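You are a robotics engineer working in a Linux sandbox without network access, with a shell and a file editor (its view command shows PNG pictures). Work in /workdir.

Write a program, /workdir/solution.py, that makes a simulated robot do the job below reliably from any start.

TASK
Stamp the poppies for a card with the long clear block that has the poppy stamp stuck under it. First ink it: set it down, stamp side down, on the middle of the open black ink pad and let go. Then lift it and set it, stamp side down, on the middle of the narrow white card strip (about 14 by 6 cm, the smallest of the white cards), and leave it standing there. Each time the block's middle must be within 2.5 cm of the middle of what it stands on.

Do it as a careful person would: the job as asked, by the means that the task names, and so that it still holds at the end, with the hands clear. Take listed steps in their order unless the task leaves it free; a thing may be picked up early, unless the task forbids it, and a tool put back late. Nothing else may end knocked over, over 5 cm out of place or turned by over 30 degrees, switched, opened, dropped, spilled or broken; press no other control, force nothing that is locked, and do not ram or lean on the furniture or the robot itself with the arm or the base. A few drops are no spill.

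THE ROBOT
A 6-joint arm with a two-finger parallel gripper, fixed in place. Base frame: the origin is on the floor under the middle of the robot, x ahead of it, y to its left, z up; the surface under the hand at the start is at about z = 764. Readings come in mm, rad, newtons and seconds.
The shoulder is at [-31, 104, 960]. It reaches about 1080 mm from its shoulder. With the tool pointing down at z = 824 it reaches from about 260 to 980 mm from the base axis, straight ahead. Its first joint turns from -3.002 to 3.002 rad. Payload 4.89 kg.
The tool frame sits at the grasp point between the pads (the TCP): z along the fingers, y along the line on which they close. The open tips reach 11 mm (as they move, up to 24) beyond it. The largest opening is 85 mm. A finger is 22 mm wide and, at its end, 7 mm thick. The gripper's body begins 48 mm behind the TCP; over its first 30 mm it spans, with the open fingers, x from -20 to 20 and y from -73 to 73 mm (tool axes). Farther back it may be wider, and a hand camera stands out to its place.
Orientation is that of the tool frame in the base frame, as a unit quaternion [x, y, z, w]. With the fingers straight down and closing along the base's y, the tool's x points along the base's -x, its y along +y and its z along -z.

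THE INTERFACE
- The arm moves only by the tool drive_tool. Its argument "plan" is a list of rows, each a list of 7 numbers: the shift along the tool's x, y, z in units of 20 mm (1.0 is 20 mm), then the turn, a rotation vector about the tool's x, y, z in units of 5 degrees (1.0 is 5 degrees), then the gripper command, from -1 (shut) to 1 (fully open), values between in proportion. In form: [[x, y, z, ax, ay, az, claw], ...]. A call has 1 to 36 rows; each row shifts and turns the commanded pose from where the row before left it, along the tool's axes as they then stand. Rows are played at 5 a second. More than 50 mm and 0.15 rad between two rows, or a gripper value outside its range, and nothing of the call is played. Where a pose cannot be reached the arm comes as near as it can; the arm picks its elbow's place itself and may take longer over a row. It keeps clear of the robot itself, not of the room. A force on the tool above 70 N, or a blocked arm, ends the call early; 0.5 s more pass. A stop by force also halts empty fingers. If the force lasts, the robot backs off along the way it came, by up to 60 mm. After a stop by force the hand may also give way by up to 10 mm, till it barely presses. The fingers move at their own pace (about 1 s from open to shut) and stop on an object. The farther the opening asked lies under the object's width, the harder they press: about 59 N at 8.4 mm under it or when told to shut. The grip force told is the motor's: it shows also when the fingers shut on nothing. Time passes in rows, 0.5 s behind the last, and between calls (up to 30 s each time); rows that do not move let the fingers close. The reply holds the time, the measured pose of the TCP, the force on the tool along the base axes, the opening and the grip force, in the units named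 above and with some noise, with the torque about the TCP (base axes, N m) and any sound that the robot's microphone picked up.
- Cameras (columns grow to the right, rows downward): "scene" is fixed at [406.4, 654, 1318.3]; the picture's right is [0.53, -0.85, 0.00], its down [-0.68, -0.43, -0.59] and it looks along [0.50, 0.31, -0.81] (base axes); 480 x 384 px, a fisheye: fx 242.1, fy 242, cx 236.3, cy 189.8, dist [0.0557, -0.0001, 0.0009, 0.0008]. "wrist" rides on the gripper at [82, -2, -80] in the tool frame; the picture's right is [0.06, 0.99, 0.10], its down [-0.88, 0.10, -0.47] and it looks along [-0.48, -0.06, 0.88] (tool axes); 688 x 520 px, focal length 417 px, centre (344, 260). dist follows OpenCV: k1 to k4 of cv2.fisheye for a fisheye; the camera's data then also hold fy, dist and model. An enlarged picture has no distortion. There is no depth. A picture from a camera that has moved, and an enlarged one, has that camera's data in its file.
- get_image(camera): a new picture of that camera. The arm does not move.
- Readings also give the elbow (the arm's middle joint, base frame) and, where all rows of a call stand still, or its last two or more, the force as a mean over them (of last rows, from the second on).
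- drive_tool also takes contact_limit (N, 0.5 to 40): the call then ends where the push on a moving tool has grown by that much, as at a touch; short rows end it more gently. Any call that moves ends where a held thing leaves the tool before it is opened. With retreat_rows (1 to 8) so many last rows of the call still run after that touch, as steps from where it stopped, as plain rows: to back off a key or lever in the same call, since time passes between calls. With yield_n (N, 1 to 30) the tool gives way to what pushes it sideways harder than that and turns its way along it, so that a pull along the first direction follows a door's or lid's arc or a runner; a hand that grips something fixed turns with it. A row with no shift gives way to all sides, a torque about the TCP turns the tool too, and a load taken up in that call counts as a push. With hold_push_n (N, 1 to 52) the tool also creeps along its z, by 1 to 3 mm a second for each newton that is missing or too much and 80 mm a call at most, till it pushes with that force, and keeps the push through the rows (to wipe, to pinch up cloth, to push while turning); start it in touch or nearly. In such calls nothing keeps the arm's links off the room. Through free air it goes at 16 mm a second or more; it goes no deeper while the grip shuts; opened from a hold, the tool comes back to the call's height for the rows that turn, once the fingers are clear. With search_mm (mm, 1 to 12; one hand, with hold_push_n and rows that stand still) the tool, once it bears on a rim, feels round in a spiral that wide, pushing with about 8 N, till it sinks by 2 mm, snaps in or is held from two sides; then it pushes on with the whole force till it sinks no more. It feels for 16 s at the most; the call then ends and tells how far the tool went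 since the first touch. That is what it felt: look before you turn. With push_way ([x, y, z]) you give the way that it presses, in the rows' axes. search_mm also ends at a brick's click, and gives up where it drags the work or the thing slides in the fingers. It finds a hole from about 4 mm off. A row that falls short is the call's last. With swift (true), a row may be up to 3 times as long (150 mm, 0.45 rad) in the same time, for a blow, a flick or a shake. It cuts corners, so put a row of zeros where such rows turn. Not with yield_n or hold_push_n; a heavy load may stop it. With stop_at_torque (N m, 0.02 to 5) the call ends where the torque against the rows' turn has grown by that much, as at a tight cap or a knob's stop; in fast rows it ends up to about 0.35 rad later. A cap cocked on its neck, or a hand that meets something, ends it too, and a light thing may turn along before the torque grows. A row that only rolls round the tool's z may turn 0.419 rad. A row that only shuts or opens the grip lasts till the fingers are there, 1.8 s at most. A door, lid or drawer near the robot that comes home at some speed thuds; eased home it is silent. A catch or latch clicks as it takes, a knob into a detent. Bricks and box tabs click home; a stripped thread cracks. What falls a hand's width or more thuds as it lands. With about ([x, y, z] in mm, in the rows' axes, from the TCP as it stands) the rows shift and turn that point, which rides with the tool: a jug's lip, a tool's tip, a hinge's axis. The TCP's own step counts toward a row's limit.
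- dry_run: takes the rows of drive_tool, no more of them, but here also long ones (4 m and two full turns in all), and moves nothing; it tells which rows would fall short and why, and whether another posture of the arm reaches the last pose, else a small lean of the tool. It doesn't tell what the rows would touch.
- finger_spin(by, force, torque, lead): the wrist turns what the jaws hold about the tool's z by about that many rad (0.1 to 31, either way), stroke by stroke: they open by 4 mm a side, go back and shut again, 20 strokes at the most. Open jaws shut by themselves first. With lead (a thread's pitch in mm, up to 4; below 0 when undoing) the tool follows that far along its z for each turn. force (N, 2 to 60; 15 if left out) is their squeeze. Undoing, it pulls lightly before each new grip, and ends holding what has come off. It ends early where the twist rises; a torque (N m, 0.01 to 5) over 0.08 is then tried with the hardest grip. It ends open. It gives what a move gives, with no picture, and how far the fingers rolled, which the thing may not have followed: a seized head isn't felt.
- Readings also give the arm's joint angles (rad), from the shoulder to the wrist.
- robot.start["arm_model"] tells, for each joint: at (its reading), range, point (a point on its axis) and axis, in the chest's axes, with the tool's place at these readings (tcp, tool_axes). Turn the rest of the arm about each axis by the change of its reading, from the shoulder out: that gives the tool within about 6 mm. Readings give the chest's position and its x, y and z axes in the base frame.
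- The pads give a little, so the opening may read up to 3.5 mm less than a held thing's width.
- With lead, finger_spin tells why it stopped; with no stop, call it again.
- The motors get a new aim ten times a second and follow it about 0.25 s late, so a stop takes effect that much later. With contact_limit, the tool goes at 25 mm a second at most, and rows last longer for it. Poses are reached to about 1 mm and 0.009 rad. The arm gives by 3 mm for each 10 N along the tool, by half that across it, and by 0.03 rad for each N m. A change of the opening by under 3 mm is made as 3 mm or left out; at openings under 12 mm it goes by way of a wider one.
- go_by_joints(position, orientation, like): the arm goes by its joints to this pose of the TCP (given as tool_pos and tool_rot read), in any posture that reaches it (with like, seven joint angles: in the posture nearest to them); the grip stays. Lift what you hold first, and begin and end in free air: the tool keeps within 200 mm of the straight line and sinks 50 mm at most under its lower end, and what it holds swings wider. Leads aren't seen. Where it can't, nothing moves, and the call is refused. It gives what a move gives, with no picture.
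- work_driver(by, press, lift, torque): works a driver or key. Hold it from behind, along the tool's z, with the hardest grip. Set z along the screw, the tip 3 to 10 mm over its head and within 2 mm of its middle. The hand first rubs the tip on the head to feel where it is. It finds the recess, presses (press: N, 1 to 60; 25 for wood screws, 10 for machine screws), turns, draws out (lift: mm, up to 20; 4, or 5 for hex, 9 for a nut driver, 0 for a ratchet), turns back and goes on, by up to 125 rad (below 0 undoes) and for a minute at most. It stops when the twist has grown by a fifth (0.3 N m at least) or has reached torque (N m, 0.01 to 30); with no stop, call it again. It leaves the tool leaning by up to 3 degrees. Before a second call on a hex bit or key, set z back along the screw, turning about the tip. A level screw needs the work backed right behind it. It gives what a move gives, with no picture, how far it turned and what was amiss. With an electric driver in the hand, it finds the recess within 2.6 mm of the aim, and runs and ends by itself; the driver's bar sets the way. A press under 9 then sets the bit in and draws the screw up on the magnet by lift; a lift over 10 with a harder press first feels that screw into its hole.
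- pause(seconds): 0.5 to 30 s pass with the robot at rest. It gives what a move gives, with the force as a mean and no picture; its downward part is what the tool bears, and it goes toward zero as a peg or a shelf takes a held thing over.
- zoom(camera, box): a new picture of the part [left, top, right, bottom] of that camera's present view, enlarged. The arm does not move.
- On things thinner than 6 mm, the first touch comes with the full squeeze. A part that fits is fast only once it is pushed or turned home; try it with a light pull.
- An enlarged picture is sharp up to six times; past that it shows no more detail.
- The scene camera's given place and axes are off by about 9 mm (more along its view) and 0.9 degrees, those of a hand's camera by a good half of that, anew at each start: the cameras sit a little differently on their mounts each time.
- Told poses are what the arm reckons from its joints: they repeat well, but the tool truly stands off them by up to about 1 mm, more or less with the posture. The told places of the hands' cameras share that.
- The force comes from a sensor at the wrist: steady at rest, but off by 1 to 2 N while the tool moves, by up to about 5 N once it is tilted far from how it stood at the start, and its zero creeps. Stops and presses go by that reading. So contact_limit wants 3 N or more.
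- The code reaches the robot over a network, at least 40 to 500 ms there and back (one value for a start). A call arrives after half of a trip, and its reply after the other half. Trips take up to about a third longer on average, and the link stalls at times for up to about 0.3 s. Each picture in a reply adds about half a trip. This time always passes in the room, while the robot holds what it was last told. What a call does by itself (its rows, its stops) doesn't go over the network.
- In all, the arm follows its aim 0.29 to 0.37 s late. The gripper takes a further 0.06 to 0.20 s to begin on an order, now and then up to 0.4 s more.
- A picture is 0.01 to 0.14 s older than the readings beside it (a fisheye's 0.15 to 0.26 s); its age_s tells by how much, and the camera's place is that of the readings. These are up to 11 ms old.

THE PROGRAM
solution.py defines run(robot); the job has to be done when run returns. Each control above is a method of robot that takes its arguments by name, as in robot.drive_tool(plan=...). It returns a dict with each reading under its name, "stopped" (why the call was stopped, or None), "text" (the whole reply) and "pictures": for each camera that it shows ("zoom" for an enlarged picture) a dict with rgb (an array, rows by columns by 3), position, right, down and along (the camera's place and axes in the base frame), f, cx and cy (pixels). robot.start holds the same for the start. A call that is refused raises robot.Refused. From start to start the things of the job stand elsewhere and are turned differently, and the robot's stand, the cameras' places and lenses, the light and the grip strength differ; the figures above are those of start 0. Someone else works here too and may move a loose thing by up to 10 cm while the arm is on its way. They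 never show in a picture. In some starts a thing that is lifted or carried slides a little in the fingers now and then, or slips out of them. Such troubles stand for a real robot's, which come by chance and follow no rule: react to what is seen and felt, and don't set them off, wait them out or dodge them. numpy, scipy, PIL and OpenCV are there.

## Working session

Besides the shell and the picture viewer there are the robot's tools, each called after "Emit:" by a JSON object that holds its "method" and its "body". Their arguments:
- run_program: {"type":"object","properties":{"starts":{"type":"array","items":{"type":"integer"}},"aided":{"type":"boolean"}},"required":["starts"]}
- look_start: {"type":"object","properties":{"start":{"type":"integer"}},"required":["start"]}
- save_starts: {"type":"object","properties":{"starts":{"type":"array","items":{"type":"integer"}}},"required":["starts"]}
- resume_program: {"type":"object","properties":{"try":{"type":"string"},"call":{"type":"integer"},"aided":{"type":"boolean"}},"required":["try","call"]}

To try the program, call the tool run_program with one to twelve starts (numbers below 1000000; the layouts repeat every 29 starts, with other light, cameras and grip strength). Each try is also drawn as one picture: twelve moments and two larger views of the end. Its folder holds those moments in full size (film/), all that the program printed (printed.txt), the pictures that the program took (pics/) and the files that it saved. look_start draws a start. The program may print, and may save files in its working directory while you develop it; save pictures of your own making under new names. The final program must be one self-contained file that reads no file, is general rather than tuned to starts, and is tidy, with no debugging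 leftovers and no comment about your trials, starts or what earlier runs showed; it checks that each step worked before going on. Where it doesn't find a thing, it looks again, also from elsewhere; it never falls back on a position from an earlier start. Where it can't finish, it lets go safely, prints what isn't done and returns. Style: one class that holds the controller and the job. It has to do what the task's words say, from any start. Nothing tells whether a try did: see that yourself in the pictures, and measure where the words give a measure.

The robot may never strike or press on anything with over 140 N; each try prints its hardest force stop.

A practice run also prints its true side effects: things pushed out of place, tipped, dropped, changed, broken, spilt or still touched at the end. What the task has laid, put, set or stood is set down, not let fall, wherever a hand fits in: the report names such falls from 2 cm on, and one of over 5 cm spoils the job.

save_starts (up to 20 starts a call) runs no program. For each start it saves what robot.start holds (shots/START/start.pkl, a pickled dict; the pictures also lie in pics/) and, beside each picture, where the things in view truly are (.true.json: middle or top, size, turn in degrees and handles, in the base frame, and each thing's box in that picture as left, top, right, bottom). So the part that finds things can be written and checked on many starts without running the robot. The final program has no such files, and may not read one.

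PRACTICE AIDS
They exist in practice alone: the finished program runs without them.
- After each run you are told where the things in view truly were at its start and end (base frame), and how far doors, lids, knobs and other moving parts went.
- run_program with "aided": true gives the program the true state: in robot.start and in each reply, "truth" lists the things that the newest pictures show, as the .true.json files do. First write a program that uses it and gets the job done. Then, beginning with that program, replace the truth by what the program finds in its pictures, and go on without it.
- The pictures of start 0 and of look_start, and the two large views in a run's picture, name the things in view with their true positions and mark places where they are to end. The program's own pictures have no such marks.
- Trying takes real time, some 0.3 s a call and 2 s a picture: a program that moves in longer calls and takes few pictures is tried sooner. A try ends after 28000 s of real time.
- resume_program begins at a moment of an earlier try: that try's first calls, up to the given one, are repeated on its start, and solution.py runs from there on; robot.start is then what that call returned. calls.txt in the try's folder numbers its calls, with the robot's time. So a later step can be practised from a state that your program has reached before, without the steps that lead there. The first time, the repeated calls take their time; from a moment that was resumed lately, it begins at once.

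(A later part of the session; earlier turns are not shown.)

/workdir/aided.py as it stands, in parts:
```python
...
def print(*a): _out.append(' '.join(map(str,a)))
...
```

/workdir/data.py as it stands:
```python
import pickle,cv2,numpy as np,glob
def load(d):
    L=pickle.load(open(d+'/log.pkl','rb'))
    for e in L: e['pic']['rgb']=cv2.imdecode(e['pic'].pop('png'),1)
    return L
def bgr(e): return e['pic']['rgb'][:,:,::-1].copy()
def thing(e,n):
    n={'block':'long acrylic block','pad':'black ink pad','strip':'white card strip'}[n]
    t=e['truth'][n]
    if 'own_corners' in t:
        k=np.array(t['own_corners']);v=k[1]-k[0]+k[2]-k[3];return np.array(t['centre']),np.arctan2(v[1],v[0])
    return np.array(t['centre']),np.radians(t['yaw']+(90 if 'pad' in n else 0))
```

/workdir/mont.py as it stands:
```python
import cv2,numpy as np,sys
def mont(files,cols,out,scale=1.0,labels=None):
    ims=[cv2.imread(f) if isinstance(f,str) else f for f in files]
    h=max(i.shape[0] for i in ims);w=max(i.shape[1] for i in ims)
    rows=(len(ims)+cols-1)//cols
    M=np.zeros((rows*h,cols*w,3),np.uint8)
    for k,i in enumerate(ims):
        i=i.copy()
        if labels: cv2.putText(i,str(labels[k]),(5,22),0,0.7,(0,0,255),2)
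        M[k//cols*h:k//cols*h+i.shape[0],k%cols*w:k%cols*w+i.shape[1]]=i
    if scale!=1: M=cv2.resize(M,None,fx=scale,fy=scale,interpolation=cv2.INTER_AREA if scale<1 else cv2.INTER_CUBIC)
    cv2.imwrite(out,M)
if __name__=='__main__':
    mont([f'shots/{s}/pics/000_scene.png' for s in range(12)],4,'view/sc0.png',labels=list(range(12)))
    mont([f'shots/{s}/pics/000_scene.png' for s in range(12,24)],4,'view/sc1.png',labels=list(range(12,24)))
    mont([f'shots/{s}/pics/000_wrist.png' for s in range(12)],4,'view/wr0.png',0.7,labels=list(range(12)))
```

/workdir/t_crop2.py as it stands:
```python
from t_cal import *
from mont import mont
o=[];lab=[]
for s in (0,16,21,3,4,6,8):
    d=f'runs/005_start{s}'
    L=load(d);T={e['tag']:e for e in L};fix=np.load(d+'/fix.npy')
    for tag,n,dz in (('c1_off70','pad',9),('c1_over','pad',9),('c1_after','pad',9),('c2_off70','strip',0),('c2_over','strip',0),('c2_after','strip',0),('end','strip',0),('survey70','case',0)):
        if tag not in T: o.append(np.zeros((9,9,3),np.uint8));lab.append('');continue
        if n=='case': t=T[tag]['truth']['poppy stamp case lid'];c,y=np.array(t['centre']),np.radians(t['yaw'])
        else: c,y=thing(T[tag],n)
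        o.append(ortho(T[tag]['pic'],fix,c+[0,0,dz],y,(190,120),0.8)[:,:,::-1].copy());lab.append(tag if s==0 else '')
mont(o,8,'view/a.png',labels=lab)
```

View /workdir/view/a.png

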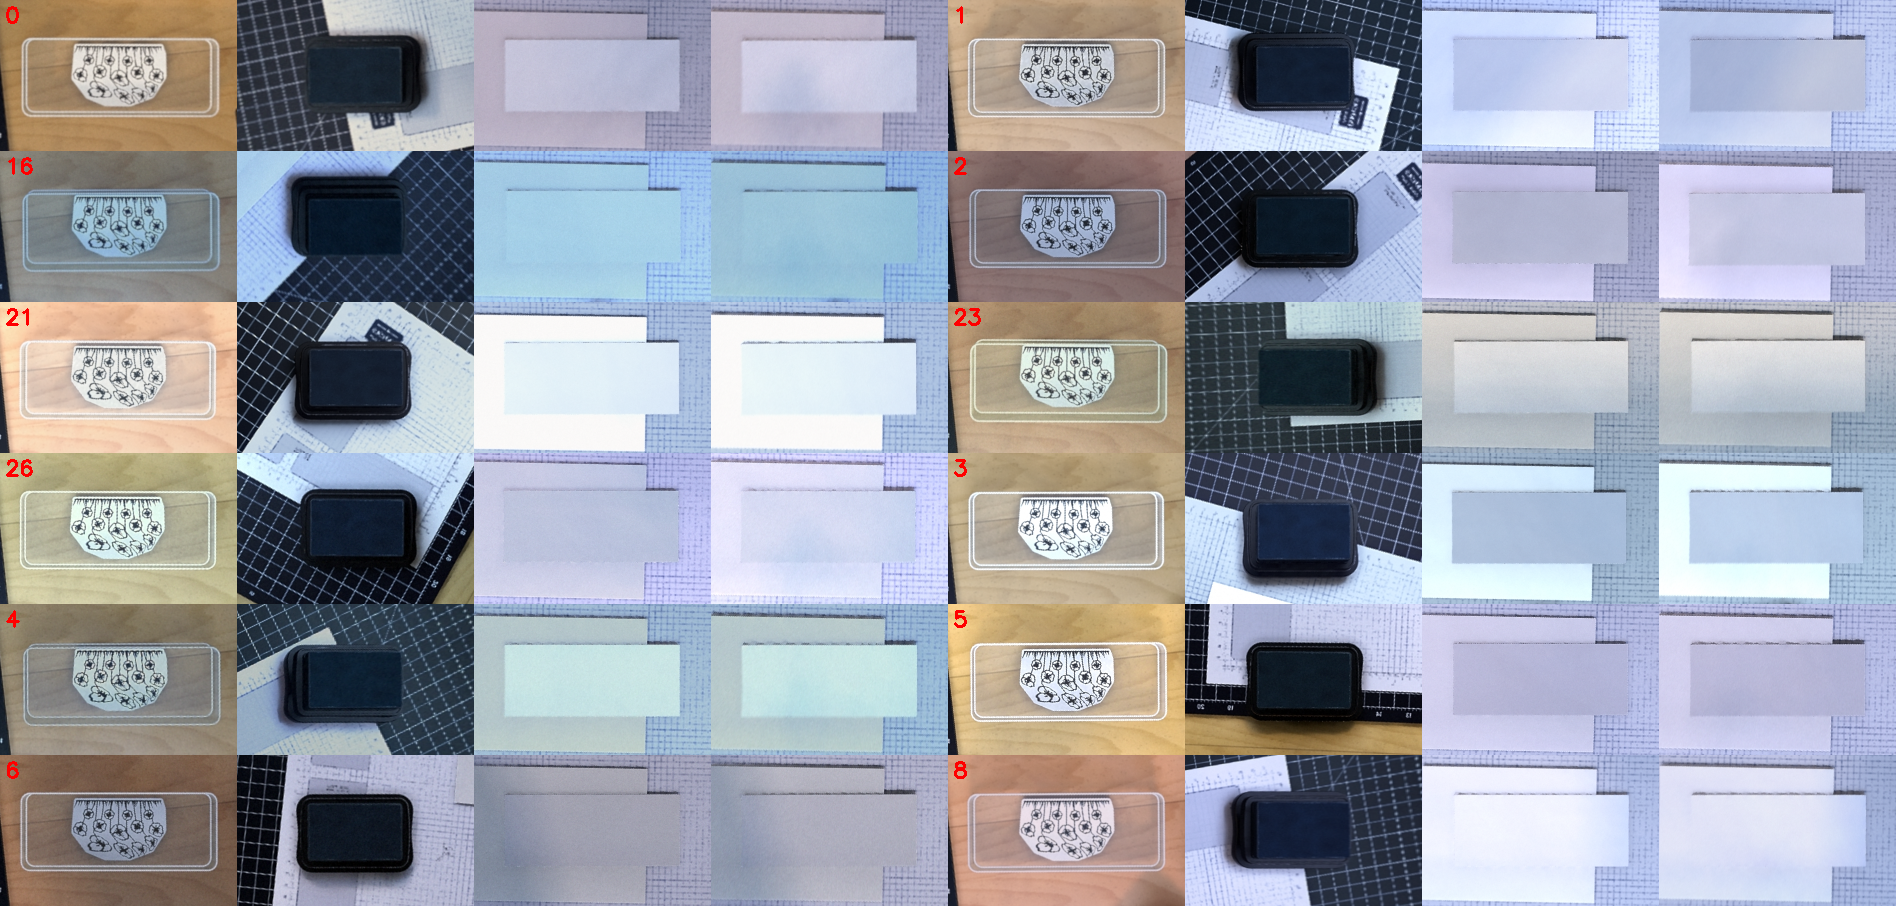

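```bash
cd /workdir; sed -i "s/t=T\[tag\]\['truth'\]\['poppy stamp case lid'\]/t=T['end']['truth']['poppy stamp case lid']/" t_crop2.py; python3 t_crop2.py
```

```text
Traceback (most recent call last):
  File "/workdir/t_crop2.py", line 9, in <module>
    if n=='case': t=T['end']['truth']['poppy stamp case lid'];c,y=np.array(t['centre']),np.radians(t['yaw'])
                                                                                                   ~^^^^^^^
KeyError: 'yaw'
```

```bash
cd /workdir; sed -i "s/\['poppy stamp case lid'\]/['poppy stamp case']/" t_crop2.py; python3 t_crop2.py && echo ok
```

```text
ok
```

View /workdir/view/a.png

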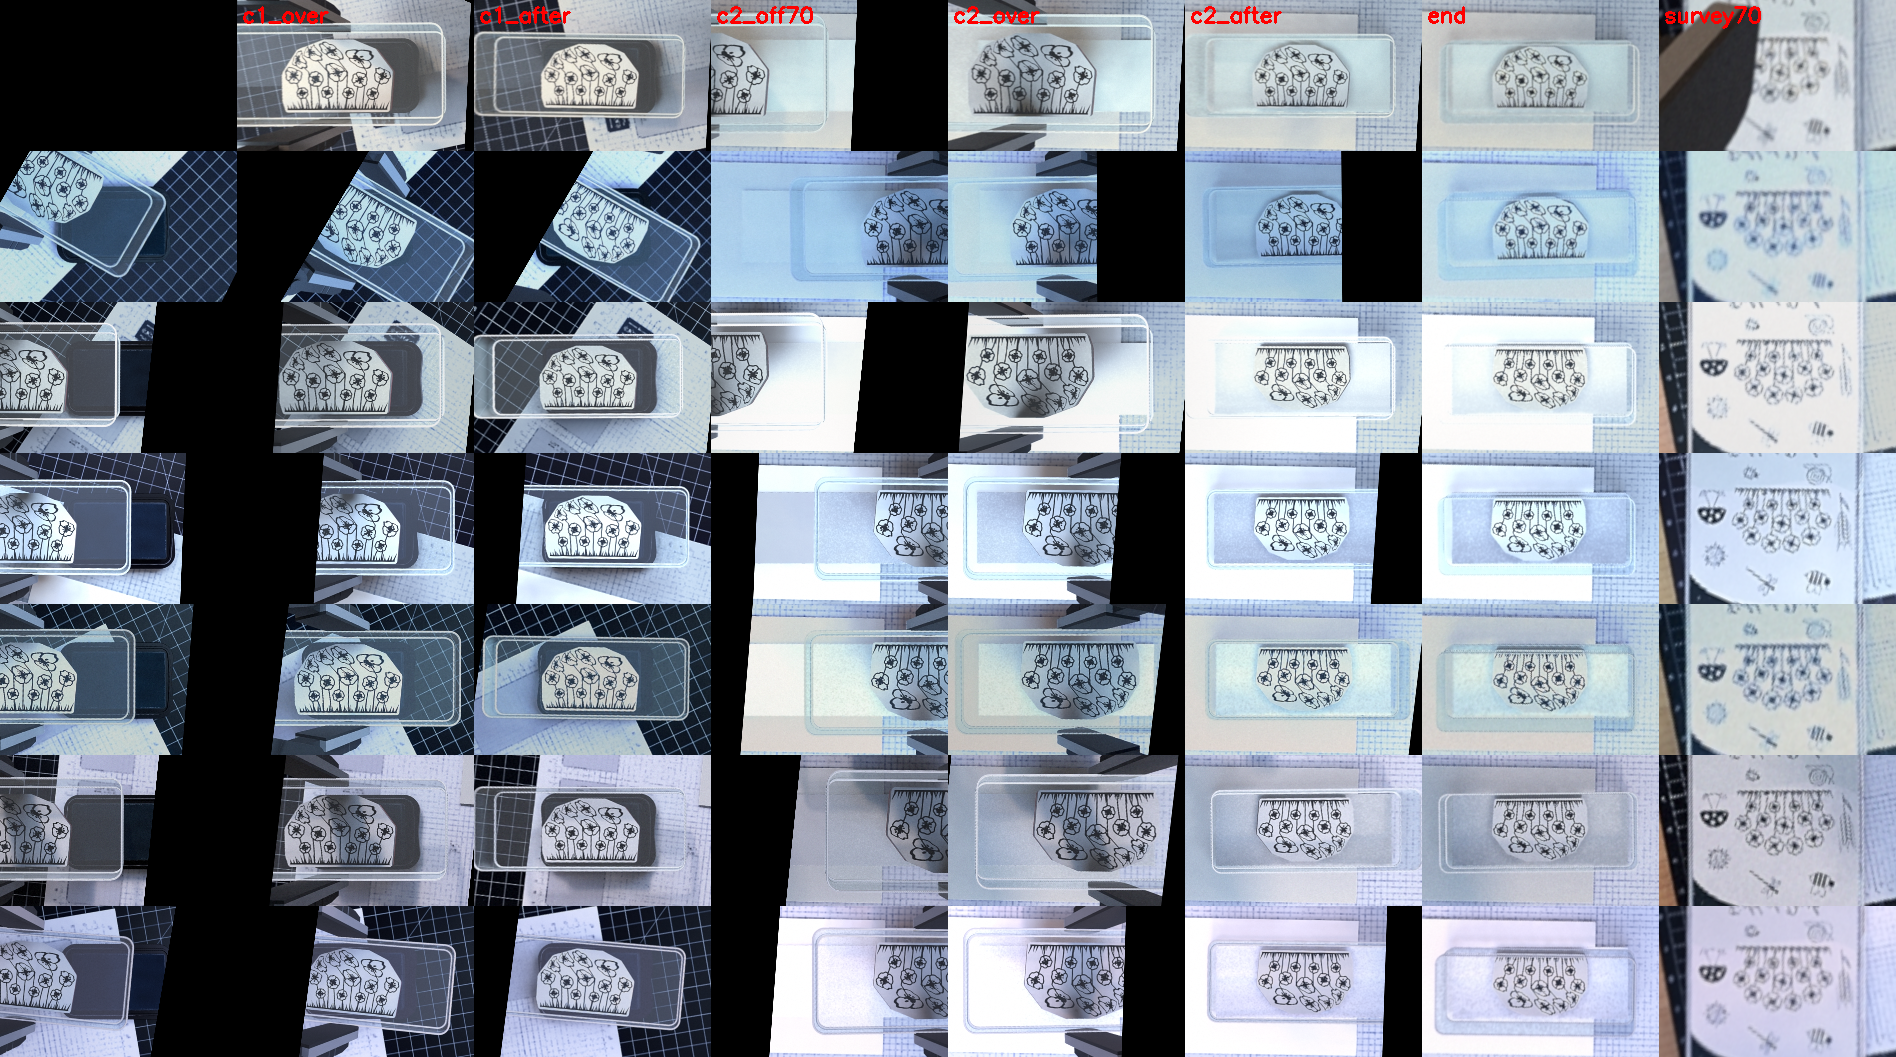

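```bash
cd /workdir; cat > core.py <<'E'
"""Ink the poppy stamp on the black pad, then stand it on the white card strip.

Lengths are in mm and angles in rad. A pose is a 4 x 4 matrix in the base frame.
A thing's x axis runs along its length and its z axis points up. The block's
origin is the middle of its underside, where the print shows; the origin of the
pad and of the strip is the middle of the top face.
"""
import itertools
from types import SimpleNamespace

import cv2
import numpy as np
from scipy.optimize import least_squares
from scipy.spatial.transform import Rotation

# The things: length and width, and how far the origin lies above the desk.
SIZE = {"block": (148, 59), "pad": (97, 66), "strip": (140, 57)}
LEVEL = {"block": 3.5, "pad": 21.0, "strip": 5.5}
BLOCK_THICKNESS = 16.0
STAMP_SIZE = (78, 54)
STAMP_THICKNESS = LEVEL["block"]
FELT_SIZE = (76, 46)
MAT_THICKNESS = 3.0
NOMINAL_DESK = 764.0

TOOL_DOWN = np.diag([-1.0, 1.0, -1.0, 1.0])


def pose(x=0.0, y=0.0, z=0.0, yaw=0.0, pitch=0.0, roll=0.0):
    matrix = np.eye(4)
    matrix[:3, :3] = Rotation.from_euler("ZYX", [yaw, pitch, roll]).as_matrix()
    matrix[:3, 3] = x, y, z
    return matrix


def yaw_of(matrix):
    return np.arctan2(matrix[1, 0], matrix[0, 0])


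def apply(matrix, points):
    return np.asarray(points, float) @ matrix[:3, :3].T + matrix[:3, 3]


def gap(one, other):
    """Level distance between the origins of two poses."""
    return float(np.linalg.norm(one[:2, 3] - other[:2, 3]))


def wrap(angle, period=2 * np.pi):
    return (angle + period / 2) % period - period / 2


def corners(size, *heights):
    return [(x * size[0] / 2, y * size[1] / 2, z) for z in heights
            for x, y in ((-1, -1), (1, -1), (1, 1), (-1, 1))]


def disc(diameter):
    return cv2.getStructuringElement(cv2.MORPH_ELLIPSE, (diameter, diameter))


def band(image, length, width, x=0.0, y=0.0):
    """For each pixel, the mean over a box whose middle lies (x, y) from it."""
    mean = cv2.blur(image, (round(length), round(width)))
    return np.roll(mean, (-round(y), -round(x)), (0, 1))


class PoppyStamper:
    """The controller and the job."""

    def __init__(self, robot):
        self.robot = robot
        self.state = robot.start
        self.desk = NOMINAL_DESK
        self.camera_fix = np.eye(4)
        self.print_features = None
        self.places = {}

    # ------------------------------------------------------------ pictures

    def tool(self):
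        matrix = pose(*self.state["tool_pos"])
        matrix[:3, :3] = Rotation.from_quat(self.state["tool_rot"]).as_matrix()
        return matrix

    def make_view(self, picture):
        """A wrist picture with its camera and a mask of what the hand leaves free."""
        told = pose(*picture["position"])
        told[:3, :3] = np.column_stack([picture[k] for k in ("right", "down", "along")])
        lens = np.array([[picture["f"], 0, picture["cx"] - 0.5],
                         [0, picture["f"], picture["cy"] - 0.5], [0, 0, 1]])
        rgb = np.asarray(picture["rgb"], np.float32)
        view = SimpleNamespace(rgb=rgb, told=told, lens=lens,
                               free=np.ones(rgb.shape[:2], np.uint8))
        half = self.state["gripper_width"] / 2
        parts = [corners((46, 150), -46, -70)]
        for side in (-1, 1):
            tip = itertools.product((-15, 15), (half - 3, half + 14), (26 - half / 4,))
            root = itertools.product((-25, 25), (half - 14, 78), (-48,))
            parts.append(np.array([*tip, *root]) * (1, side, 1))
        for part in parts:
            view.free[self.silhouette(view, apply(self.tool(), part))] = 0
        return view

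    def camera(self, view):
        return view.told @ self.camera_fix

    def project(self, view, points):
        pixels = apply(np.linalg.inv(self.camera(view)), points) @ view.lens.T
        return pixels[:, :2] / np.maximum(pixels[:, 2:], 5.0)

    def silhouette(self, view, points):
        mask = np.zeros(view.free.shape, np.uint8)
        hull = cv2.convexHull(self.project(view, points).round().astype(np.int32))
        return cv2.fillConvexPoly(mask, hull, 1) > 0

    def rectify(self, view, plane, radius, scale=1.0):
        """The view as seen square on to a plane, `scale` pixels to the mm, and its valid part."""
        camera = self.camera(view)
        local = np.linalg.inv(camera) @ plane @ pose(-radius, -radius)
        warp = view.lens @ (local[:3, [0, 1, 3]] / (scale, scale, 1))
        shrink = view.lens[0, 0] / np.linalg.norm(camera[:3, 3] - plane[:3, 3]) / scale
        source = cv2.GaussianBlur(view.rgb, (0, 0), 0.4 * shrink) if shrink > 1.2 else view.rgb
        size = (round(2 * radius * scale) + 1,) * 2
        image = cv2.warpPerspective(source, warp, size, borderMode=cv2.BORDER_REPLICATE,
                                    flags=cv2.INTER_LINEAR | cv2.WARP_INVERSE_MAP)
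        valid = cv2.warpPerspective(view.free, warp, size,
                                    flags=cv2.INTER_NEAREST | cv2.WARP_INVERSE_MAP)
        return image, valid

    def features(self, view, plane, radius, scale):
        """SIFT features of the rectified view: points in the base frame, and descriptors."""
        image, valid = self.rectify(view, plane, radius, scale)
        grey = cv2.normalize(np.sqrt(image.mean(axis=2)), None, 0, 255, cv2.NORM_MINMAX, cv2.CV_8U)
        keys, marks = cv2.SIFT_create(2500, contrastThreshold=0.02).detectAndCompute(grey, valid)
        flat = np.reshape([key.pt for key in keys], (-1, 2)) / scale - radius
        return apply(plane, np.column_stack([flat, np.zeros(len(flat))])), marks

    @staticmethod
    def match(one, other):
        """The points of two sets of features that belong together."""
        pairs = []
        if min(len(one[0]), len(other[0])) >= 2:
            pairs = [a for a, b in cv2.BFMatcher().knnMatch(one[1], other[1], k=2)
                     if a.distance < 0.8 * b.distance]
        return one[0][[a.queryIdx for a in pairs]], other[0][[a.trainIdx for a in pairs]]

    def gaze_spot(self, view):
        """Where the middle of the view meets the desk."""
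        camera = self.camera(view)
        return pose(*(camera[:3, 3] + camera[:3, 2] * (self.desk - camera[2, 3]) / camera[2, 2]))

    def calibrate(self, views):
        """Find how the camera truly sits, so that the views' rays meet, and the desk's height."""
        found = [self.features(view, self.gaze_spot(view), 400, 1.0) for view in views]
        pairs = []
        for i, j in itertools.combinations(range(len(views)), 2):
            points = self.match(found[i], found[j])
            near = np.linalg.norm(points[0] - points[1], axis=1) < 35
            if near.sum() >= 8:
                pairs.append([(views[k], apply(np.linalg.inv(self.camera(views[k])), p[near]))
                              for k, p in zip((i, j), points)])
        if len(pairs) < 3:
            return False

        def as_fix(error):
            return pose(*(4.0 * error[:3]), *(0.008 * error[3:]))

        def meet(error):
            fix, misses, heights = as_fix(error), [], []
            for (view_a, rays_a), (view_b, rays_b) in pairs:
                a, b = view_a.told @ fix, view_b.told @ fix
                rays_a, rays_b = rays_a @ a[:3, :3].T, rays_b @ b[:3, :3].T
                base, normal = b[:3, 3] - a[:3, 3], np.cross(rays_a, rays_b)
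                square = (normal ** 2).sum(axis=1)
                misses.append(normal @ base / np.sqrt(square))
                along = (np.cross(base, rays_b) * normal).sum(axis=1) / square
                heights.append(a[2, 3] + along * rays_a[:, 2])
            return np.concatenate(misses), np.concatenate(heights)

        error = np.zeros(6)
        for loss in ("soft_l1", "cauchy"):
            error = least_squares(lambda e: np.concatenate([2 * meet(e)[0], e, e, e]),
                                  error, loss=loss).x
        misses, heights = meet(error)
        good = np.abs(misses) < 1.0
        if good.sum() < 40:
            return False
        self.camera_fix = as_fix(error)
        self.desk = float(np.median(heights[good])) - MAT_THICKNESS
        return True

    # --------------------------------------------------- things in a picture

    def plane(self, name, near):
        return pose(*near[:2, 3], self.desk + LEVEL[name])

    @staticmethod
    def scan(layers, plane, reach, judge):
        """Best score and pose of a shape within `reach` of the middle of rectified layers.

        `judge` scores each pixel as the middle of the shape, lying along the rows.
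        """
        radius = len(layers) // 2
        allowed = cv2.circle(np.zeros(layers.shape[:2], np.uint8), (radius, radius), reach, 1, -1)

        def best_at(degrees):
            turn = cv2.getRotationMatrix2D((radius, radius), float(degrees), 1.0)
            scores = judge(*cv2.split(cv2.warpAffine(layers, turn, allowed.shape)))
            _, score, _, (x, y) = cv2.minMaxLoc(scores, allowed)
            return score, degrees, x - radius, y - radius

        rough = max(map(best_at, range(0, 180, 3)))[1]
        score, degrees, x, y = max(map(best_at, rough + np.arange(-2, 2.1, 0.5)))
        return score, plane @ pose(yaw=np.radians(degrees)) @ pose(x, y)

    def fit_block(self, view, near, reach):
        """Two thin bright outlines, one above the other, round a dark print with clear ends."""
        length, width = SIZE["block"]
        plane, layers = self.plane("block", near), []
        for height, operation, scale in ((0, cv2.MORPH_TOPHAT, 0.1),
                                         (BLOCK_THICKNESS, cv2.MORPH_TOPHAT, 0.1),
                                         (0, cv2.MORPH_BLACKHAT, 0.3)):
            image, valid = self.rectify(view, plane @ pose(z=height), reach + 85)
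            lines = cv2.morphologyEx(np.log(image[..., 1:].mean(axis=2) + 10), operation, disc(7))
            layers.append(valid * lines / (lines + scale))

        def judge(lower, upper, ink):
            edges = (lower + upper) / 2
            outline = sum(band(edges, length - 20, 2, y=side * width / 2 + 0.5)
                          + band(edges, 2, width - 16, x=side * (length - 1) / 2 + 0.5)
                          - band(edges, length - 20, 5, y=side * (width / 2 + 5))
                          - band(edges, 16, width - 16, x=side * 52) for side in (-1, 1)) / 4
            printed = np.minimum(band(ink, 30, 36, x=-16), band(ink, 30, 36, x=16))
            printed -= np.maximum(band(ink, 14, 40, x=-50), band(ink, 14, 40, x=50))
            return np.sqrt(np.maximum(outline, 0) * np.maximum(printed, 0))

        return self.scan(np.dstack(layers), plane, reach, judge)

    def learn_print(self, view, block):
        """Remember the stamp's print, by which the block is known on any ground."""
        points, marks = self.features(view, block, 60, 2.0)
        points = apply(np.linalg.inv(block), points)
        own = (np.abs(points[:, :2]) < np.array(STAMP_SIZE) / 2 - 3).all(axis=1)
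        if own.sum() >= 30:
            self.print_features = points[own], marks[own]

    def track_block(self, view, near, reach):
        """The block's full pose from its print, or None."""
        model, seen = self.match(self.print_features, self.features(view, near, reach + 45, 2.0))
        if len(model) < 12:
            return None
        flat = apply(np.linalg.inv(near), seen)
        shift, good = cv2.estimateAffine2D(model[:, :2].copy(), flat[:, :2].copy(),
                                           ransacReprojThreshold=2.0)
        if shift is None or good.sum() < 12 or np.linalg.det(shift[:, :2]) < 0.4:
            return None
        good = good.ravel() > 0
        model, pixels = model[good], self.project(view, seen[good])
        rough = near @ pose(*shift[:, 2], yaw=yaw_of(shift))
        fit = least_squares(
            lambda step: (self.project(view, apply(rough @ pose(*step), model)) - pixels).ravel(),
            np.zeros(6), loss="soft_l1", f_scale=0.5, x_scale=[1, 1, 1, 0.02, 0.02, 0.02])
        return rough @ pose(*fit.x) if np.median(np.abs(fit.fun)) < 1.0 else None

    def without_block(self, view, block):
        """The view with the block's haze and bright edges taken out and its stamp masked."""
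        body = apply(block, corners(SIZE["block"], 0, BLOCK_THICKNESS))
        stamp = self.silhouette(view, apply(block, corners(STAMP_SIZE, 0, -STAMP_THICKNESS)))
        free = view.free * ~stamp
        hazy = self.silhouette(view, body) & (free > 0)
        if not hazy.any():
            return view
        pixels_per_mm = view.lens[0, 0] / np.linalg.norm(self.camera(view)[:3, 3] - block[:3, 3])
        rims = self.project(view, body).round().astype(np.int32).reshape(2, 4, 2)
        edges = cv2.polylines(np.zeros_like(free), list(rims), True, 1, round(8 * pixels_per_mm))
        opened = cv2.morphologyEx(view.rgb, cv2.MORPH_OPEN, disc(round(5 * pixels_per_mm) | 1))
        rgb = np.where(edges[..., None] > 0, opened, view.rgb)
        black, white = np.percentile(rgb[(free > 0) & ~hazy], [0.5, 98], axis=0)
        haze = np.clip(np.percentile(rgb[hazy & (edges == 0)], 3, axis=0) - black, 0, 0.4 * white)
        rgb[hazy] = np.maximum((rgb[hazy] - haze) / (1 - haze / white), 0)
        return SimpleNamespace(rgb=rgb, told=view.told, lens=view.lens, free=free)

    def fit_pad(self, view, near, reach):
        """A black rectangle that, unlike the cutting mat, has no bright lines on it."""
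        length, width = SIZE["pad"]
        half_way = pose(z=(LEVEL["pad"] - MAT_THICKNESS) / 2)
        plane = self.plane("pad", near) @ np.linalg.inv(half_way)
        image, valid = self.rectify(view, plane, reach + 85)
        white = np.percentile(view.rgb[..., 1], 98)
        light = cv2.GaussianBlur(image[..., 1], (0, 0), 0.7) / white * valid
        closed = cv2.morphologyEx(light, cv2.MORPH_CLOSE, disc(17))
        lines = closed - cv2.blur(cv2.erode(light, disc(7)), (5, 5))
        dark = 1 - 2 * np.clip(np.maximum((closed - 0.25) / 0.2, (lines - 0.1) / 0.1), 0, 1)

        def judge(dark):
            inside = band(dark, length, width)
            around = sum(band(dark, length - 10, 10, y=side * (width / 2 + 8))
                         + band(dark, 10, width - 10, x=side * (length / 2 + 8))
                         for side in (-1, 1)) / 4
            return (inside - around) / 2

        score, place = self.scan((dark * valid).astype(np.float32), plane, reach, judge)
        return score, place @ half_way

    def fit_strip(self, view, near, reach):
        """A plain white rectangle with edges round it.

        Where it lies on card of its own shade, only the cut edge that faces the
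        camera and an end that sticks out may show, so these count the most.
        """
        length, width = SIZE["strip"]
        plane = self.plane("strip", near)
        image, valid = self.rectify(view, plane, reach + 85)
        shade = image.min(axis=2)
        white = valid * (shade > 0.6 * np.percentile(view.rgb.min(axis=2), 98))
        layers = np.dstack([cv2.GaussianBlur(image, (0, 0), 0.6), white.astype(np.float32)])
        slope, smooth = np.array([-1.0, 0.0, 1.0]), np.ones(7) / 7

        def judge(red, green, blue, white):
            across, along = (sum(cv2.sepFilter2D(c, -1, *kernels) ** 2 for c in (red, green, blue))
                             for kernels in ((smooth, slope), (slope, smooth)))
            calm = cv2.log(band(across + along, length - 8, width - 8) / 2 + 0.3)

            def evidence(energy, size, spots):
                level = cv2.log(band(energy, *size) + 0.3)
                return [np.clip((np.roll(level, (-round(y), -round(x)), (0, 1)) - calm) / 3, 0, 1)
                        for x, y in spots]

            sides = [evidence(across, (length / 5 - 2, 3),
                              [(k * length / 5, side * width / 2) for k in range(-2, 3)])
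                     for side in (-1, 1)]
            ends = [evidence(along, (3, width / 2 - 2),
                             [(end * length / 2, k * width / 4) for k in (-1, 1)])
                    for end in (-1, 1)]
            overall = sum(itertools.chain(*sides, *ends)) / 14
            whole_side = np.maximum(*(np.minimum.reduce(side) for side in sides))
            whole_end = np.maximum(*(np.minimum.reduce([*end, sides[0][k], sides[1][k]])
                                     for end, k in zip(ends, (0, -1))))
            return (overall + whole_side + whole_end) / 3 * (band(white, length, width) > 0.93)

        return self.scan(layers, plane, reach, judge)
E
cat > t_fit.py <<'E'
from data import *
import core,sys,time,os
from core import *
from types import SimpleNamespace as NS
def mk(L,tags=('survey20','survey45','survey70','strip_b','c1_hover')):
    j=PoppyStamper.__new__(PoppyStamper); j.desk=764.;j.camera_fix=np.eye(4);j.places={};j.print_features=None
    V={}
    for e in L:
        j.state=e['last']; e['view']=j.make_view(e['pic']); V[e['tag']]=e
    ok=j.calibrate([V[t]['view'] for t in V if t in tags or t.startswith('survey')])
    return j,V,ok
def err(P,e,n):
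    c,y=thing(e,n); d=np.linalg.inv(pose(*c,y))@P
    return '(%.0f %.0f %.0f°)'%(d[0,3],d[1,3],np.degrees(wrap(yaw_of(d),np.pi)))
RUNS=sorted(glob.glob('runs/005*'))+['runs/004_start7']
if __name__=='__main__':
  n=sys.argv[1]
  for d in RUNS:
    L=load(d);t=time.time();j,V,ok=mk(L);tz=thing(L[0],'block')[0][2]-11.3
    s=f'{d[14:]:3s} {ok} dz {j.desk-tz:4.1f} t{time.time()-t:.1f}'
    f=getattr(j,'fit_'+n)
    for tag,e in V.items():
        t=time.time()
        if tag.startswith('survey') and len(sys.argv)<3: sc,P=f(e['view'],j.gaze_spot(e['view']),300)
        elif tag.startswith(n): sc,P=f(e['view'],pose(*(thing(e,n)[0]+[20,-15,0])),130)
        else: continue
        s+=f' | {tag[-2:]} {sc:.2f} {err(P,e,n)}'
    print(s,'t%.1f'%(time.time()-t),flush=True)
E
time python3 t_fit.py block; time python3 t_fit.py pad
```

```text
0   True dz  2.3 t1.6 | 20 0.22 (-1 -0 0°) | 45 0.26 (-1 -0 0°) | 70 0.10 (-147 -28 -1°) | ck 0.30 (-0 0 0°) t0.0
1   True dz  2.8 t1.4 | 20 0.31 (0 -0 0°) | 45 0.34 (0 -0 0°) | 70 0.13 (-591 154 5°) | ck 0.32 (1 1 0°) t0.0
16  True dz -2.2 t1.5 | 20 0.24 (2 1 -0°) | 45 0.26 (2 1 0°) | 70 0.12 (-657 34 -7°) | ck 0.29 (1 -1 -0°) t0.0
2   True dz -1.1 t1.3 | 20 0.34 (0 1 0°) | 45 0.13 (-589 148 4°) | 70 0.13 (-589 158 4°) | ck 0.33 (-1 0 0°) t0.0
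21  True dz -0.6 t1.8 | 20 0.33 (-0 1 1°) | 45 0.21 (-1 4 3°) | 70 0.14 (-591 155 4°) | ck 0.29 (-1 0 0°) t0.0
23  True dz  1.4 t1.4 | 20 0.31 (1 -1 0°) | 45 0.10 (-600 121 -33°) | 70 0.12 (-661 26 -7°) | ck 0.32 (1 -1 0°) t0.0
26  True dz  2.2 t1.5 | 20 0.29 (0 -1 0°) | 45 0.32 (-0 -0 0°) | 70 0.13 (-591 187 7°) | ck 0.30 (-0 1 0°) t0.0
3   True dz -0.8 t1.6 | 20 0.30 (-1 1 0°) | 45 0.33 (-1 0 0°) | 70 0.13 (-612 221 49°) | ck 0.31 (-1 1 0°) t0.0
4   True dz -0.6 t1.5 | 20 0.23 (1 1 0°) | 45 0.31 (-0 1 -0°) | 70 0.12 (-592 159 5°) | ck 0.31 (1 0 0°) t0.0
5   True dz  0.6 t1.2 | 20 0.35 (0 0 -1°) | 45 0.36 (1 0 -1°) | 70 0.15 (-590 153 4°) | ck 0.33 (1 1 -0°) t0.0
6   True dz  0.8 t1.4 | 20 0.31 (1 -1 0°) | 45 0.28 (0 -1 0°) | 70 0.14 (-658 27 -6°) | ck 0.30 (-0 -1 0°) t0.0
8   True dz  1.9 t1.3 | 20 0.25 (0 -1 -1°) | 45 0.30 (0 -1 0°) | 70 0.11 (-637 32 -7°) | ck 0.29 (1 -0 -0°) t0.0
7   True dz  0.7 t1.2 | 15 0.19 (0 -0 0°) | 45 0.32 (0 -0 0°) | 75 0.14 (-569 123 -74°) | ck 0.28 (-0 -0 0°) t0.0
0   True dz  2.3 t1.2 | 20 0.43 (601 646 -60°) | 45 0.38 (-87 144 81°) | 70 0.59 (1 -0 3°) | ad 0.88 (-0 1 -1°) t0.0
1   True dz  2.8 t1.4 | 20 0.36 (-3 -449 48°) | 45 0.88 (-3 -6 0°) | 70 0.27 (-346 478 -44°) | ad 0.87 (-3 -4 1°) t0.0
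16  True dz -2.2 t1.5 | 20 0.38 (270 -598 36°) | 45 0.39 (250 -456 -49°) | 70 0.27 (-334 78 90°) | ad 0.71 (2 -1 -2°) t0.0
2   True dz -1.1 t1.3 | 20 0.83 (-4 -1 1°) | 45 0.91 (-3 -0 1°) | 70 0.27 (419 276 -1°) | ad 0.90 (-4 -1 -1°) t0.0
21  True dz -0.6 t1.4 | 20 0.91 (-3 2 -0°) | 45 0.95 (-1 2 -1°) | 70 0.30 (412 165 -43°) | ad 0.91 (-1 2 -0°) t0.0
23  True dz  1.4 t1.4 | 20 0.41 (83 379 90°) | 45 0.66 (3 -2 1°) | 70 0.38 (-53 -437 53°) | ad 0.68 (6 -1 2°) t0.0
26  True dz  2.2 t1.3 | 20 0.36 (-16 32 32°) | 45 0.91 (-1 4 0°) | 70 0.68 (7 -5 -2°) | ad 0.88 (-3 2 2°) t0.0
3   True dz -0.8 t1.2 | 20 0.46 (-561 -23 24°) | 45 0.53 (-15 -9 -87°) | 70 0.39 (-0 8 -2°) | ad 0.80 (2 4 2°) t0.0
4   True dz -0.6 t1.1 | 20 0.39 (-644 -430 63°) | 45 0.80 (-1 1 2°) | 70 0.26 (-92 105 88°) | ad 0.85 (-1 1 2°) t0.0
5   True dz  0.6 t1.1 | 20 0.50 (-704 18 4°) | 45 0.82 (-2 5 -1°) | 70 0.85 (1 8 3°) | ad 0.87 (0 6 -1°) t0.0
6   True dz  0.8 t1.4 | 20 0.70 (-5 7 -2°) | 45 0.84 (-1 6 -1°) | 70 0.53 (26 8 2°) | ad 0.84 (-0 3 -0°) t0.0
8   True dz  1.9 t1.4 | 20 0.28 (-289 -413 -79°) | 45 0.59 (-4 -0 0°) | 70 0.26 (-179 494 -72°) | ad 0.73 (-2 1 -2°) t0.0
7   True dz  0.7 t1.1 | 15 0.50 (-761 360 25°) | 45 0.75 (-3 2 5°) | 75 0.78 (1 4 5°) | ad 0.81 (-1 3 4°) t0.0
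real	1m52.935s
user	2m14.952s
sys	0m5.158s

real	0m53.666s
user	1m5.764s
sys	0m3.417s
```

```bash
cd /workdir; time python3 t_fit.py strip
```

```text
0   True dz  2.3 t1.4 | 20 0.62 (902 67 63°) | 45 0.56 (117 -33 -88°) | 70 1.00 (1 -1 2°) | _a 1.00 (-1 0 2°) | az 1.00 (1 -0 2°) | _b 1.00 (1 -0 2°) | bz 1.00 (2 -1 2°) t0.0
1   True dz  2.8 t1.7 | 20 0.65 (340 -59 -88°) | 45 0.58 (188 -82 90°) | 70 0.70 (0 -4 -3°) | _a 1.00 (2 -1 2°) | az 1.00 (2 -1 2°) | _b 1.00 (2 -0 1°) | bz 1.00 (4 -2 2°) t0.0
16  True dz -2.2 t1.6 | 20 0.71 (342 -57 -89°) | 45 0.75 (185 56 -88°) | 70 0.71 (-111 50 -77°) | _a 0.94 (2 1 -0°) | az 0.98 (2 1 0°) | _b 0.94 (1 2 0°) | bz 0.94 (2 2 -0°) t0.0
2   True dz -1.1 t1.6 | 20 0.60 (377 -34 9°) | 45 1.00 (-1 1 1°) | 70 1.00 (0 0 1°) | _a 1.00 (-0 -1 1°) | az 1.00 (-0 1 1°) | _b 1.00 (1 1 1°) | bz 1.00 (-0 2 1°) t0.0
21  True dz -0.6 t1.8 | 20 0.65 (378 -40 12°) | 45 0.72 (58 96 4°) | 70 0.82 (-222 82 23°) | _a 0.66 (57 95 3°) | az 1.00 (-0 2 2°) | _b 0.92 (-0 1 0°) | bz 1.00 (-0 2 2°) t0.0
23  True dz  1.4 t1.7 | 20 0.77 (119 -71 -88°) | 45 0.66 (125 13 5°) | 70 0.77 (-218 81 24°) | _a 1.00 (2 1 2°) | az 1.00 (2 1 2°) | _b 1.00 (2 -0 2°) | bz 1.00 (3 0 1°) t0.0
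26  True dz  2.2 t1.7 | 20 0.72 (339 -61 -88°) | 45 0.74 (183 52 -89°) | 70 0.81 (-222 77 24°) | _a 1.00 (-1 0 1°) | az 1.00 (0 -1 1°) | _b 1.00 (1 -2 0°) | bz 1.00 (1 -3 1°) t0.0
3   True dz -0.8 t1.7 | 20 0.68 (336 -61 -87°) | 45 1.00 (0 -1 3°) | 70 1.00 (-1 -1 3°) | _a 1.00 (-0 -0 3°) | az 1.00 (-0 -0 3°) | _b 1.00 (-0 -1 3°) | bz 1.00 (-0 -0 3°) t0.0
4   True dz -0.6 t1.3 | 20 0.69 (338 -57 -87°) | 45 0.68 (185 -1 -87°) | 70 0.71 (-21 -22 2°) | _a 1.00 (2 1 2°) | az 1.00 (-0 1 3°) | _b 1.00 (2 1 2°) | bz 1.00 (2 1 2°) t0.0
5   True dz  0.6 t1.1 | 20 0.34 (417 6 0°) | 45 0.56 (118 -47 -89°) | 70 1.00 (1 0 2°) | _a 1.00 (1 1 2°) | az 1.00 (3 1 2°) | _b 1.00 (1 0 1°) | bz 1.00 (3 -0 2°) t0.0
6   True dz  0.8 t1.7 | 20 0.75 (185 52 -88°) | 45 0.78 (1 -2 0°) | 70 0.76 (-219 78 24°) | _a 0.93 (4 0 -1°) | az 0.93 (4 -0 -1°) | _b 0.93 (1 -1 -1°) | bz 0.88 (1 -1 -0°) t0.0
8   True dz  1.9 t1.3 | 20 0.69 (340 -58 -87°) | 45 0.69 (-27 -20 2°) | 70 0.92 (1 1 -1°) | _a 0.94 (2 0 -1°) | az 0.95 (2 -0 0°) | _b 0.93 (2 -1 0°) | bz 0.93 (3 -1 1°) t0.0
7   True dz  0.7 t1.2 | 15 0.56 (458 -149 10°) | 45 0.58 (338 -41 -89°) | 75 0.86 (-111 49 -79°) | _a 0.89 (1 -1 -1°) | az 1.00 (1 1 1°) | _b 0.80 (-100 19 -80°) | bz 1.00 (2 1 1°) | _c 0.55 (-11 -78 3°) t0.0
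real	4m12.163s
user	4m37.625s
sys	0m9.904s
```

```bash
cd /workdir; cat > t_v.py <<'E'
from t_fit import *
from mont import mont
o=[]
for s,tag,marks in ((6,'survey45',[(185,52,-88),(340,-58,-87)]),(21,'survey70',[(-222,82,23),(58,96,4)]),(21,'strip_a',[(58,96,4)])):
    L=load(f'runs/005_start{s}');j,V,ok=mk(L);e=V[tag];c,y=thing(e,'strip')
    im,va=j.rectify(e['view'],pose(*c,y),400,0.8);im=(im*(0.4+0.6*va[...,None]))[:,:,::-1].astype(np.uint8).copy()
    for m in marks:
        cv2.polylines(im,[((apply(pose(m[0],m[1],0,np.radians(m[2])),corners((140,57),0))[:,:2]+400)*.8).astype(np.int32)],True,(0,0,255),1)
    o.append(im[120:520])
mont(o,3,'view/a.png')
E
python3 t_v.py && echo ok
```

```text
ok
```

View /workdir/view/a.png

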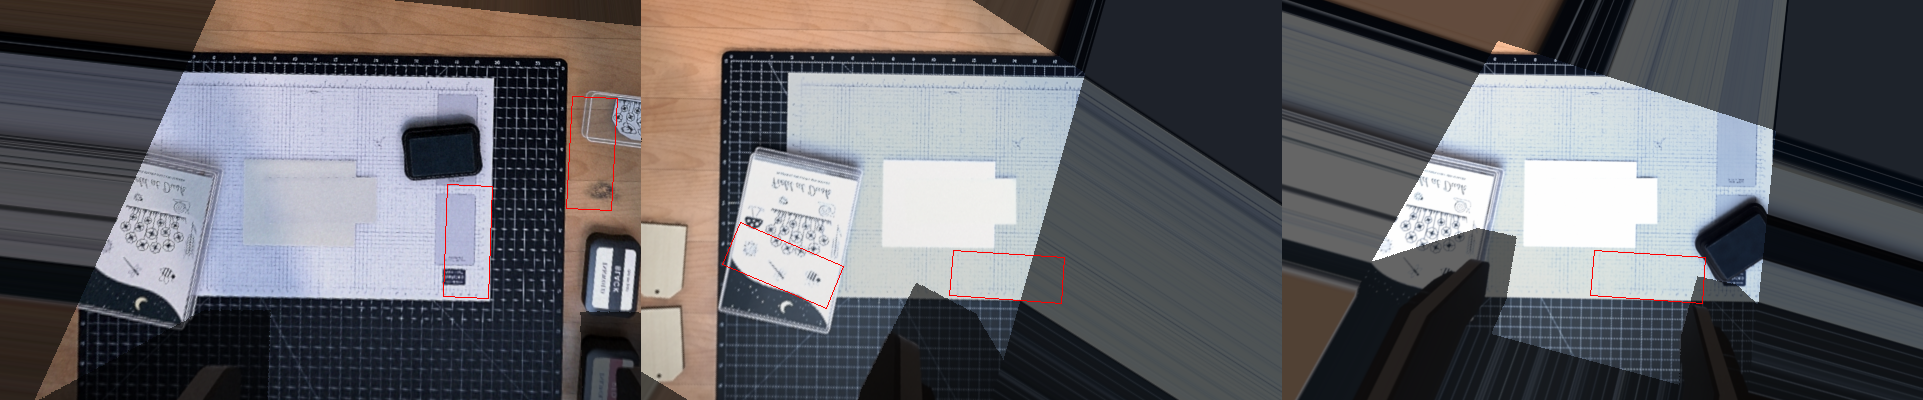

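Emit:
{"method": "save_starts", "body": {"starts": [36,65,94,123,152,181,210,239,40,69,98,127,156,185,41,70,99,128,157,186]}}

```text
shots/36: start.pkl, pics/000_scene.true.json, pics/000_wrist.true.json
shots/65: start.pkl, pics/000_scene.true.json, pics/000_wrist.true.json
shots/94: start.pkl, pics/000_scene.true.json, pics/000_wrist.true.json
shots/123: start.pkl, pics/000_scene.true.json, pics/000_wrist.true.json
shots/152: start.pkl, pics/000_scene.true.json, pics/000_wrist.true.json
shots/181: start.pkl, pics/000_scene.true.json, pics/000_wrist.true.json
shots/210: start.pkl, pics/000_scene.true.json, pics/000_wrist.true.json
shots/239: start.pkl, pics/000_scene.true.json, pics/000_wrist.true.json
shots/40: start.pkl, pics/000_scene.true.json, pics/000_wrist.true.json
shots/69: start.pkl, pics/000_scene.true.json, pics/000_wrist.true.json
shots/98: start.pkl, pics/000_scene.true.json, pics/000_wrist.true.json
shots/127: start.pkl, pics/000_scene.true.json, pics/000_wrist.true.json
shots/156: start.pkl, pics/000_scene.true.json, pics/000_wrist.true.json
shots/185: start.pkl, pics/000_scene.true.json, pics/000_wrist.true.json
shots/41: start.pkl, pics/000_scene.true.json, pics/000_wrist.true.json
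shots/70: start.pkl, pics/000_scene.true.json, pics/000_wrist.true.json
shots/99: start.pkl, pics/000_scene.true.json, pics/000_wrist.true.json
shots/128: start.pkl, pics/000_scene.true.json, pics/000_wrist.true.json
shots/157: start.pkl, pics/000_scene.true.json, pics/000_wrist.true.json
shots/186: start.pkl, pics/000_scene.true.json, pics/000_wrist.true.json
```

Emit:
{"method": "save_starts", "body": {"starts": [35,64,93,122,151,47,76,105,134,163,54,83,112,141,170,44,73,102,131,160]}}

```text
shots/35: start.pkl, pics/000_scene.true.json, pics/000_wrist.true.json
shots/64: start.pkl, pics/000_scene.true.json, pics/000_wrist.true.json
shots/93: start.pkl, pics/000_scene.true.json, pics/000_wrist.true.json
shots/122: start.pkl, pics/000_scene.true.json, pics/000_wrist.true.json
shots/151: start.pkl, pics/000_scene.true.json, pics/000_wrist.true.json
shots/47: start.pkl, pics/000_scene.true.json, pics/000_wrist.true.json
shots/76: start.pkl, pics/000_scene.true.json, pics/000_wrist.true.json
shots/105: start.pkl, pics/000_scene.true.json, pics/000_wrist.true.json
shots/134: start.pkl, pics/000_scene.true.json, pics/000_wrist.true.json
shots/163: start.pkl, pics/000_scene.true.json, pics/000_wrist.true.json
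shots/54: start.pkl, pics/000_scene.true.json, pics/000_wrist.true.json
shots/83: start.pkl, pics/000_scene.true.json, pics/000_wrist.true.json
shots/112: start.pkl, pics/000_scene.true.json, pics/000_wrist.true.json
shots/141: start.pkl, pics/000_scene.true.json, pics/000_wrist.true.json
shots/170: start.pkl, pics/000_scene.true.json, pics/000_wrist.true.json
shots/44: start.pkl, pics/000_scene.true.json, pics/000_wrist.true.json
shots/73: start.pkl, pics/000_scene.true.json, pics/000_wrist.true.json
shots/102: start.pkl, pics/000_scene.true.json, pics/000_wrist.true.json
shots/131: start.pkl, pics/000_scene.true.json, pics/000_wrist.true.json
shots/160: start.pkl, pics/000_scene.true.json, pics/000_wrist.true.json
```

```bash
cd /workdir; cat > expo.py <<'E'
import pickle,json,os,numpy as np,cv2
from mont import mont
R=[]
for s in sorted(map(int,os.listdir('shots'))):
    d=pickle.load(open(f'shots/{s}/start.pkl','rb'));w=d['pictures']['wrist']
    T={t['name']:t for t in json.load(open(f'shots/{s}/pics/000_wrist.true.json'))['things']}
    c=T['white card strip'];k=np.array(c['own_corners']);u=(k[1]-k[0])/140;v=(k[2]-k[1])/57
    P=np.array([c['centre']+a*u+b*v for a in range(-100,150,5) for b in range(-125,-60,5)])
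    q=(P-w['position'])@np.column_stack([w['right'],w['down'],w['along']]);px=(q[:,:2]/q[:,2:]*w['f']+[344,260]).astype(int)
    ok=(px[:,0]>=0)&(px[:,0]<688)&(px[:,1]>=0)&(px[:,1]<400)
    if ok.sum()<60: continue
    val=w['rgb'][px[ok,1],px[ok,0]].min(1)
    R.append((np.percentile(val,20),np.median(val),s))
    if s in(36,65,40): print(s,d['tool_pos'],[(T[n]['centre'],T[n].get('size'),T[n].get('yaw')) for n in('long acrylic block','black ink pad','white card strip')])
R.sort(reverse=True);print([(s,int(a),int(b)) for a,b,s in R])
mont([f'shots/{s}/pics/000_wrist.png' for _,_,s in R[:8]],4,'view/a.png',0.65,labels=[s for _,_,s in R[:8]])
E
python3 expo.py
```

```text
36 [140.3, 536.3, 1042.0] [([557.0, 406.0, 762.0], [148.0, 59.0, 16.0], -35.0), ([336.0, 576.0, 763.0], [66.0, 97.0, 18.0], 58.0), ([322.0, 748.0, 756.0], None, None)]
[(19, 241, 244), (15, 237, 242), (105, 235, 241), (8, 227, 233), (11, 222, 236), (41, 222, 225), (28, 209, 221), (156, 207, 216), (102, 204, 217), (25, 196, 210), (128, 195, 246), (141, 194, 217), (6, 177, 200), (127, 174, 177), (98, 172, 181), (64, 169, 175), (0, 166, 187), (123, 165, 194), (12, 159, 184), (54, 158, 162), (122, 156, 172), (112, 153, 176), (83, 153, 165), (134, 153, 171), (18, 150, 158), (131, 145, 155), (151, 128, 134), (36, 83, 186), (2, 73, 169), (7, 51, 254), (152, 33, 172), (70, 21, 218), (20, 18, 23)]
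```

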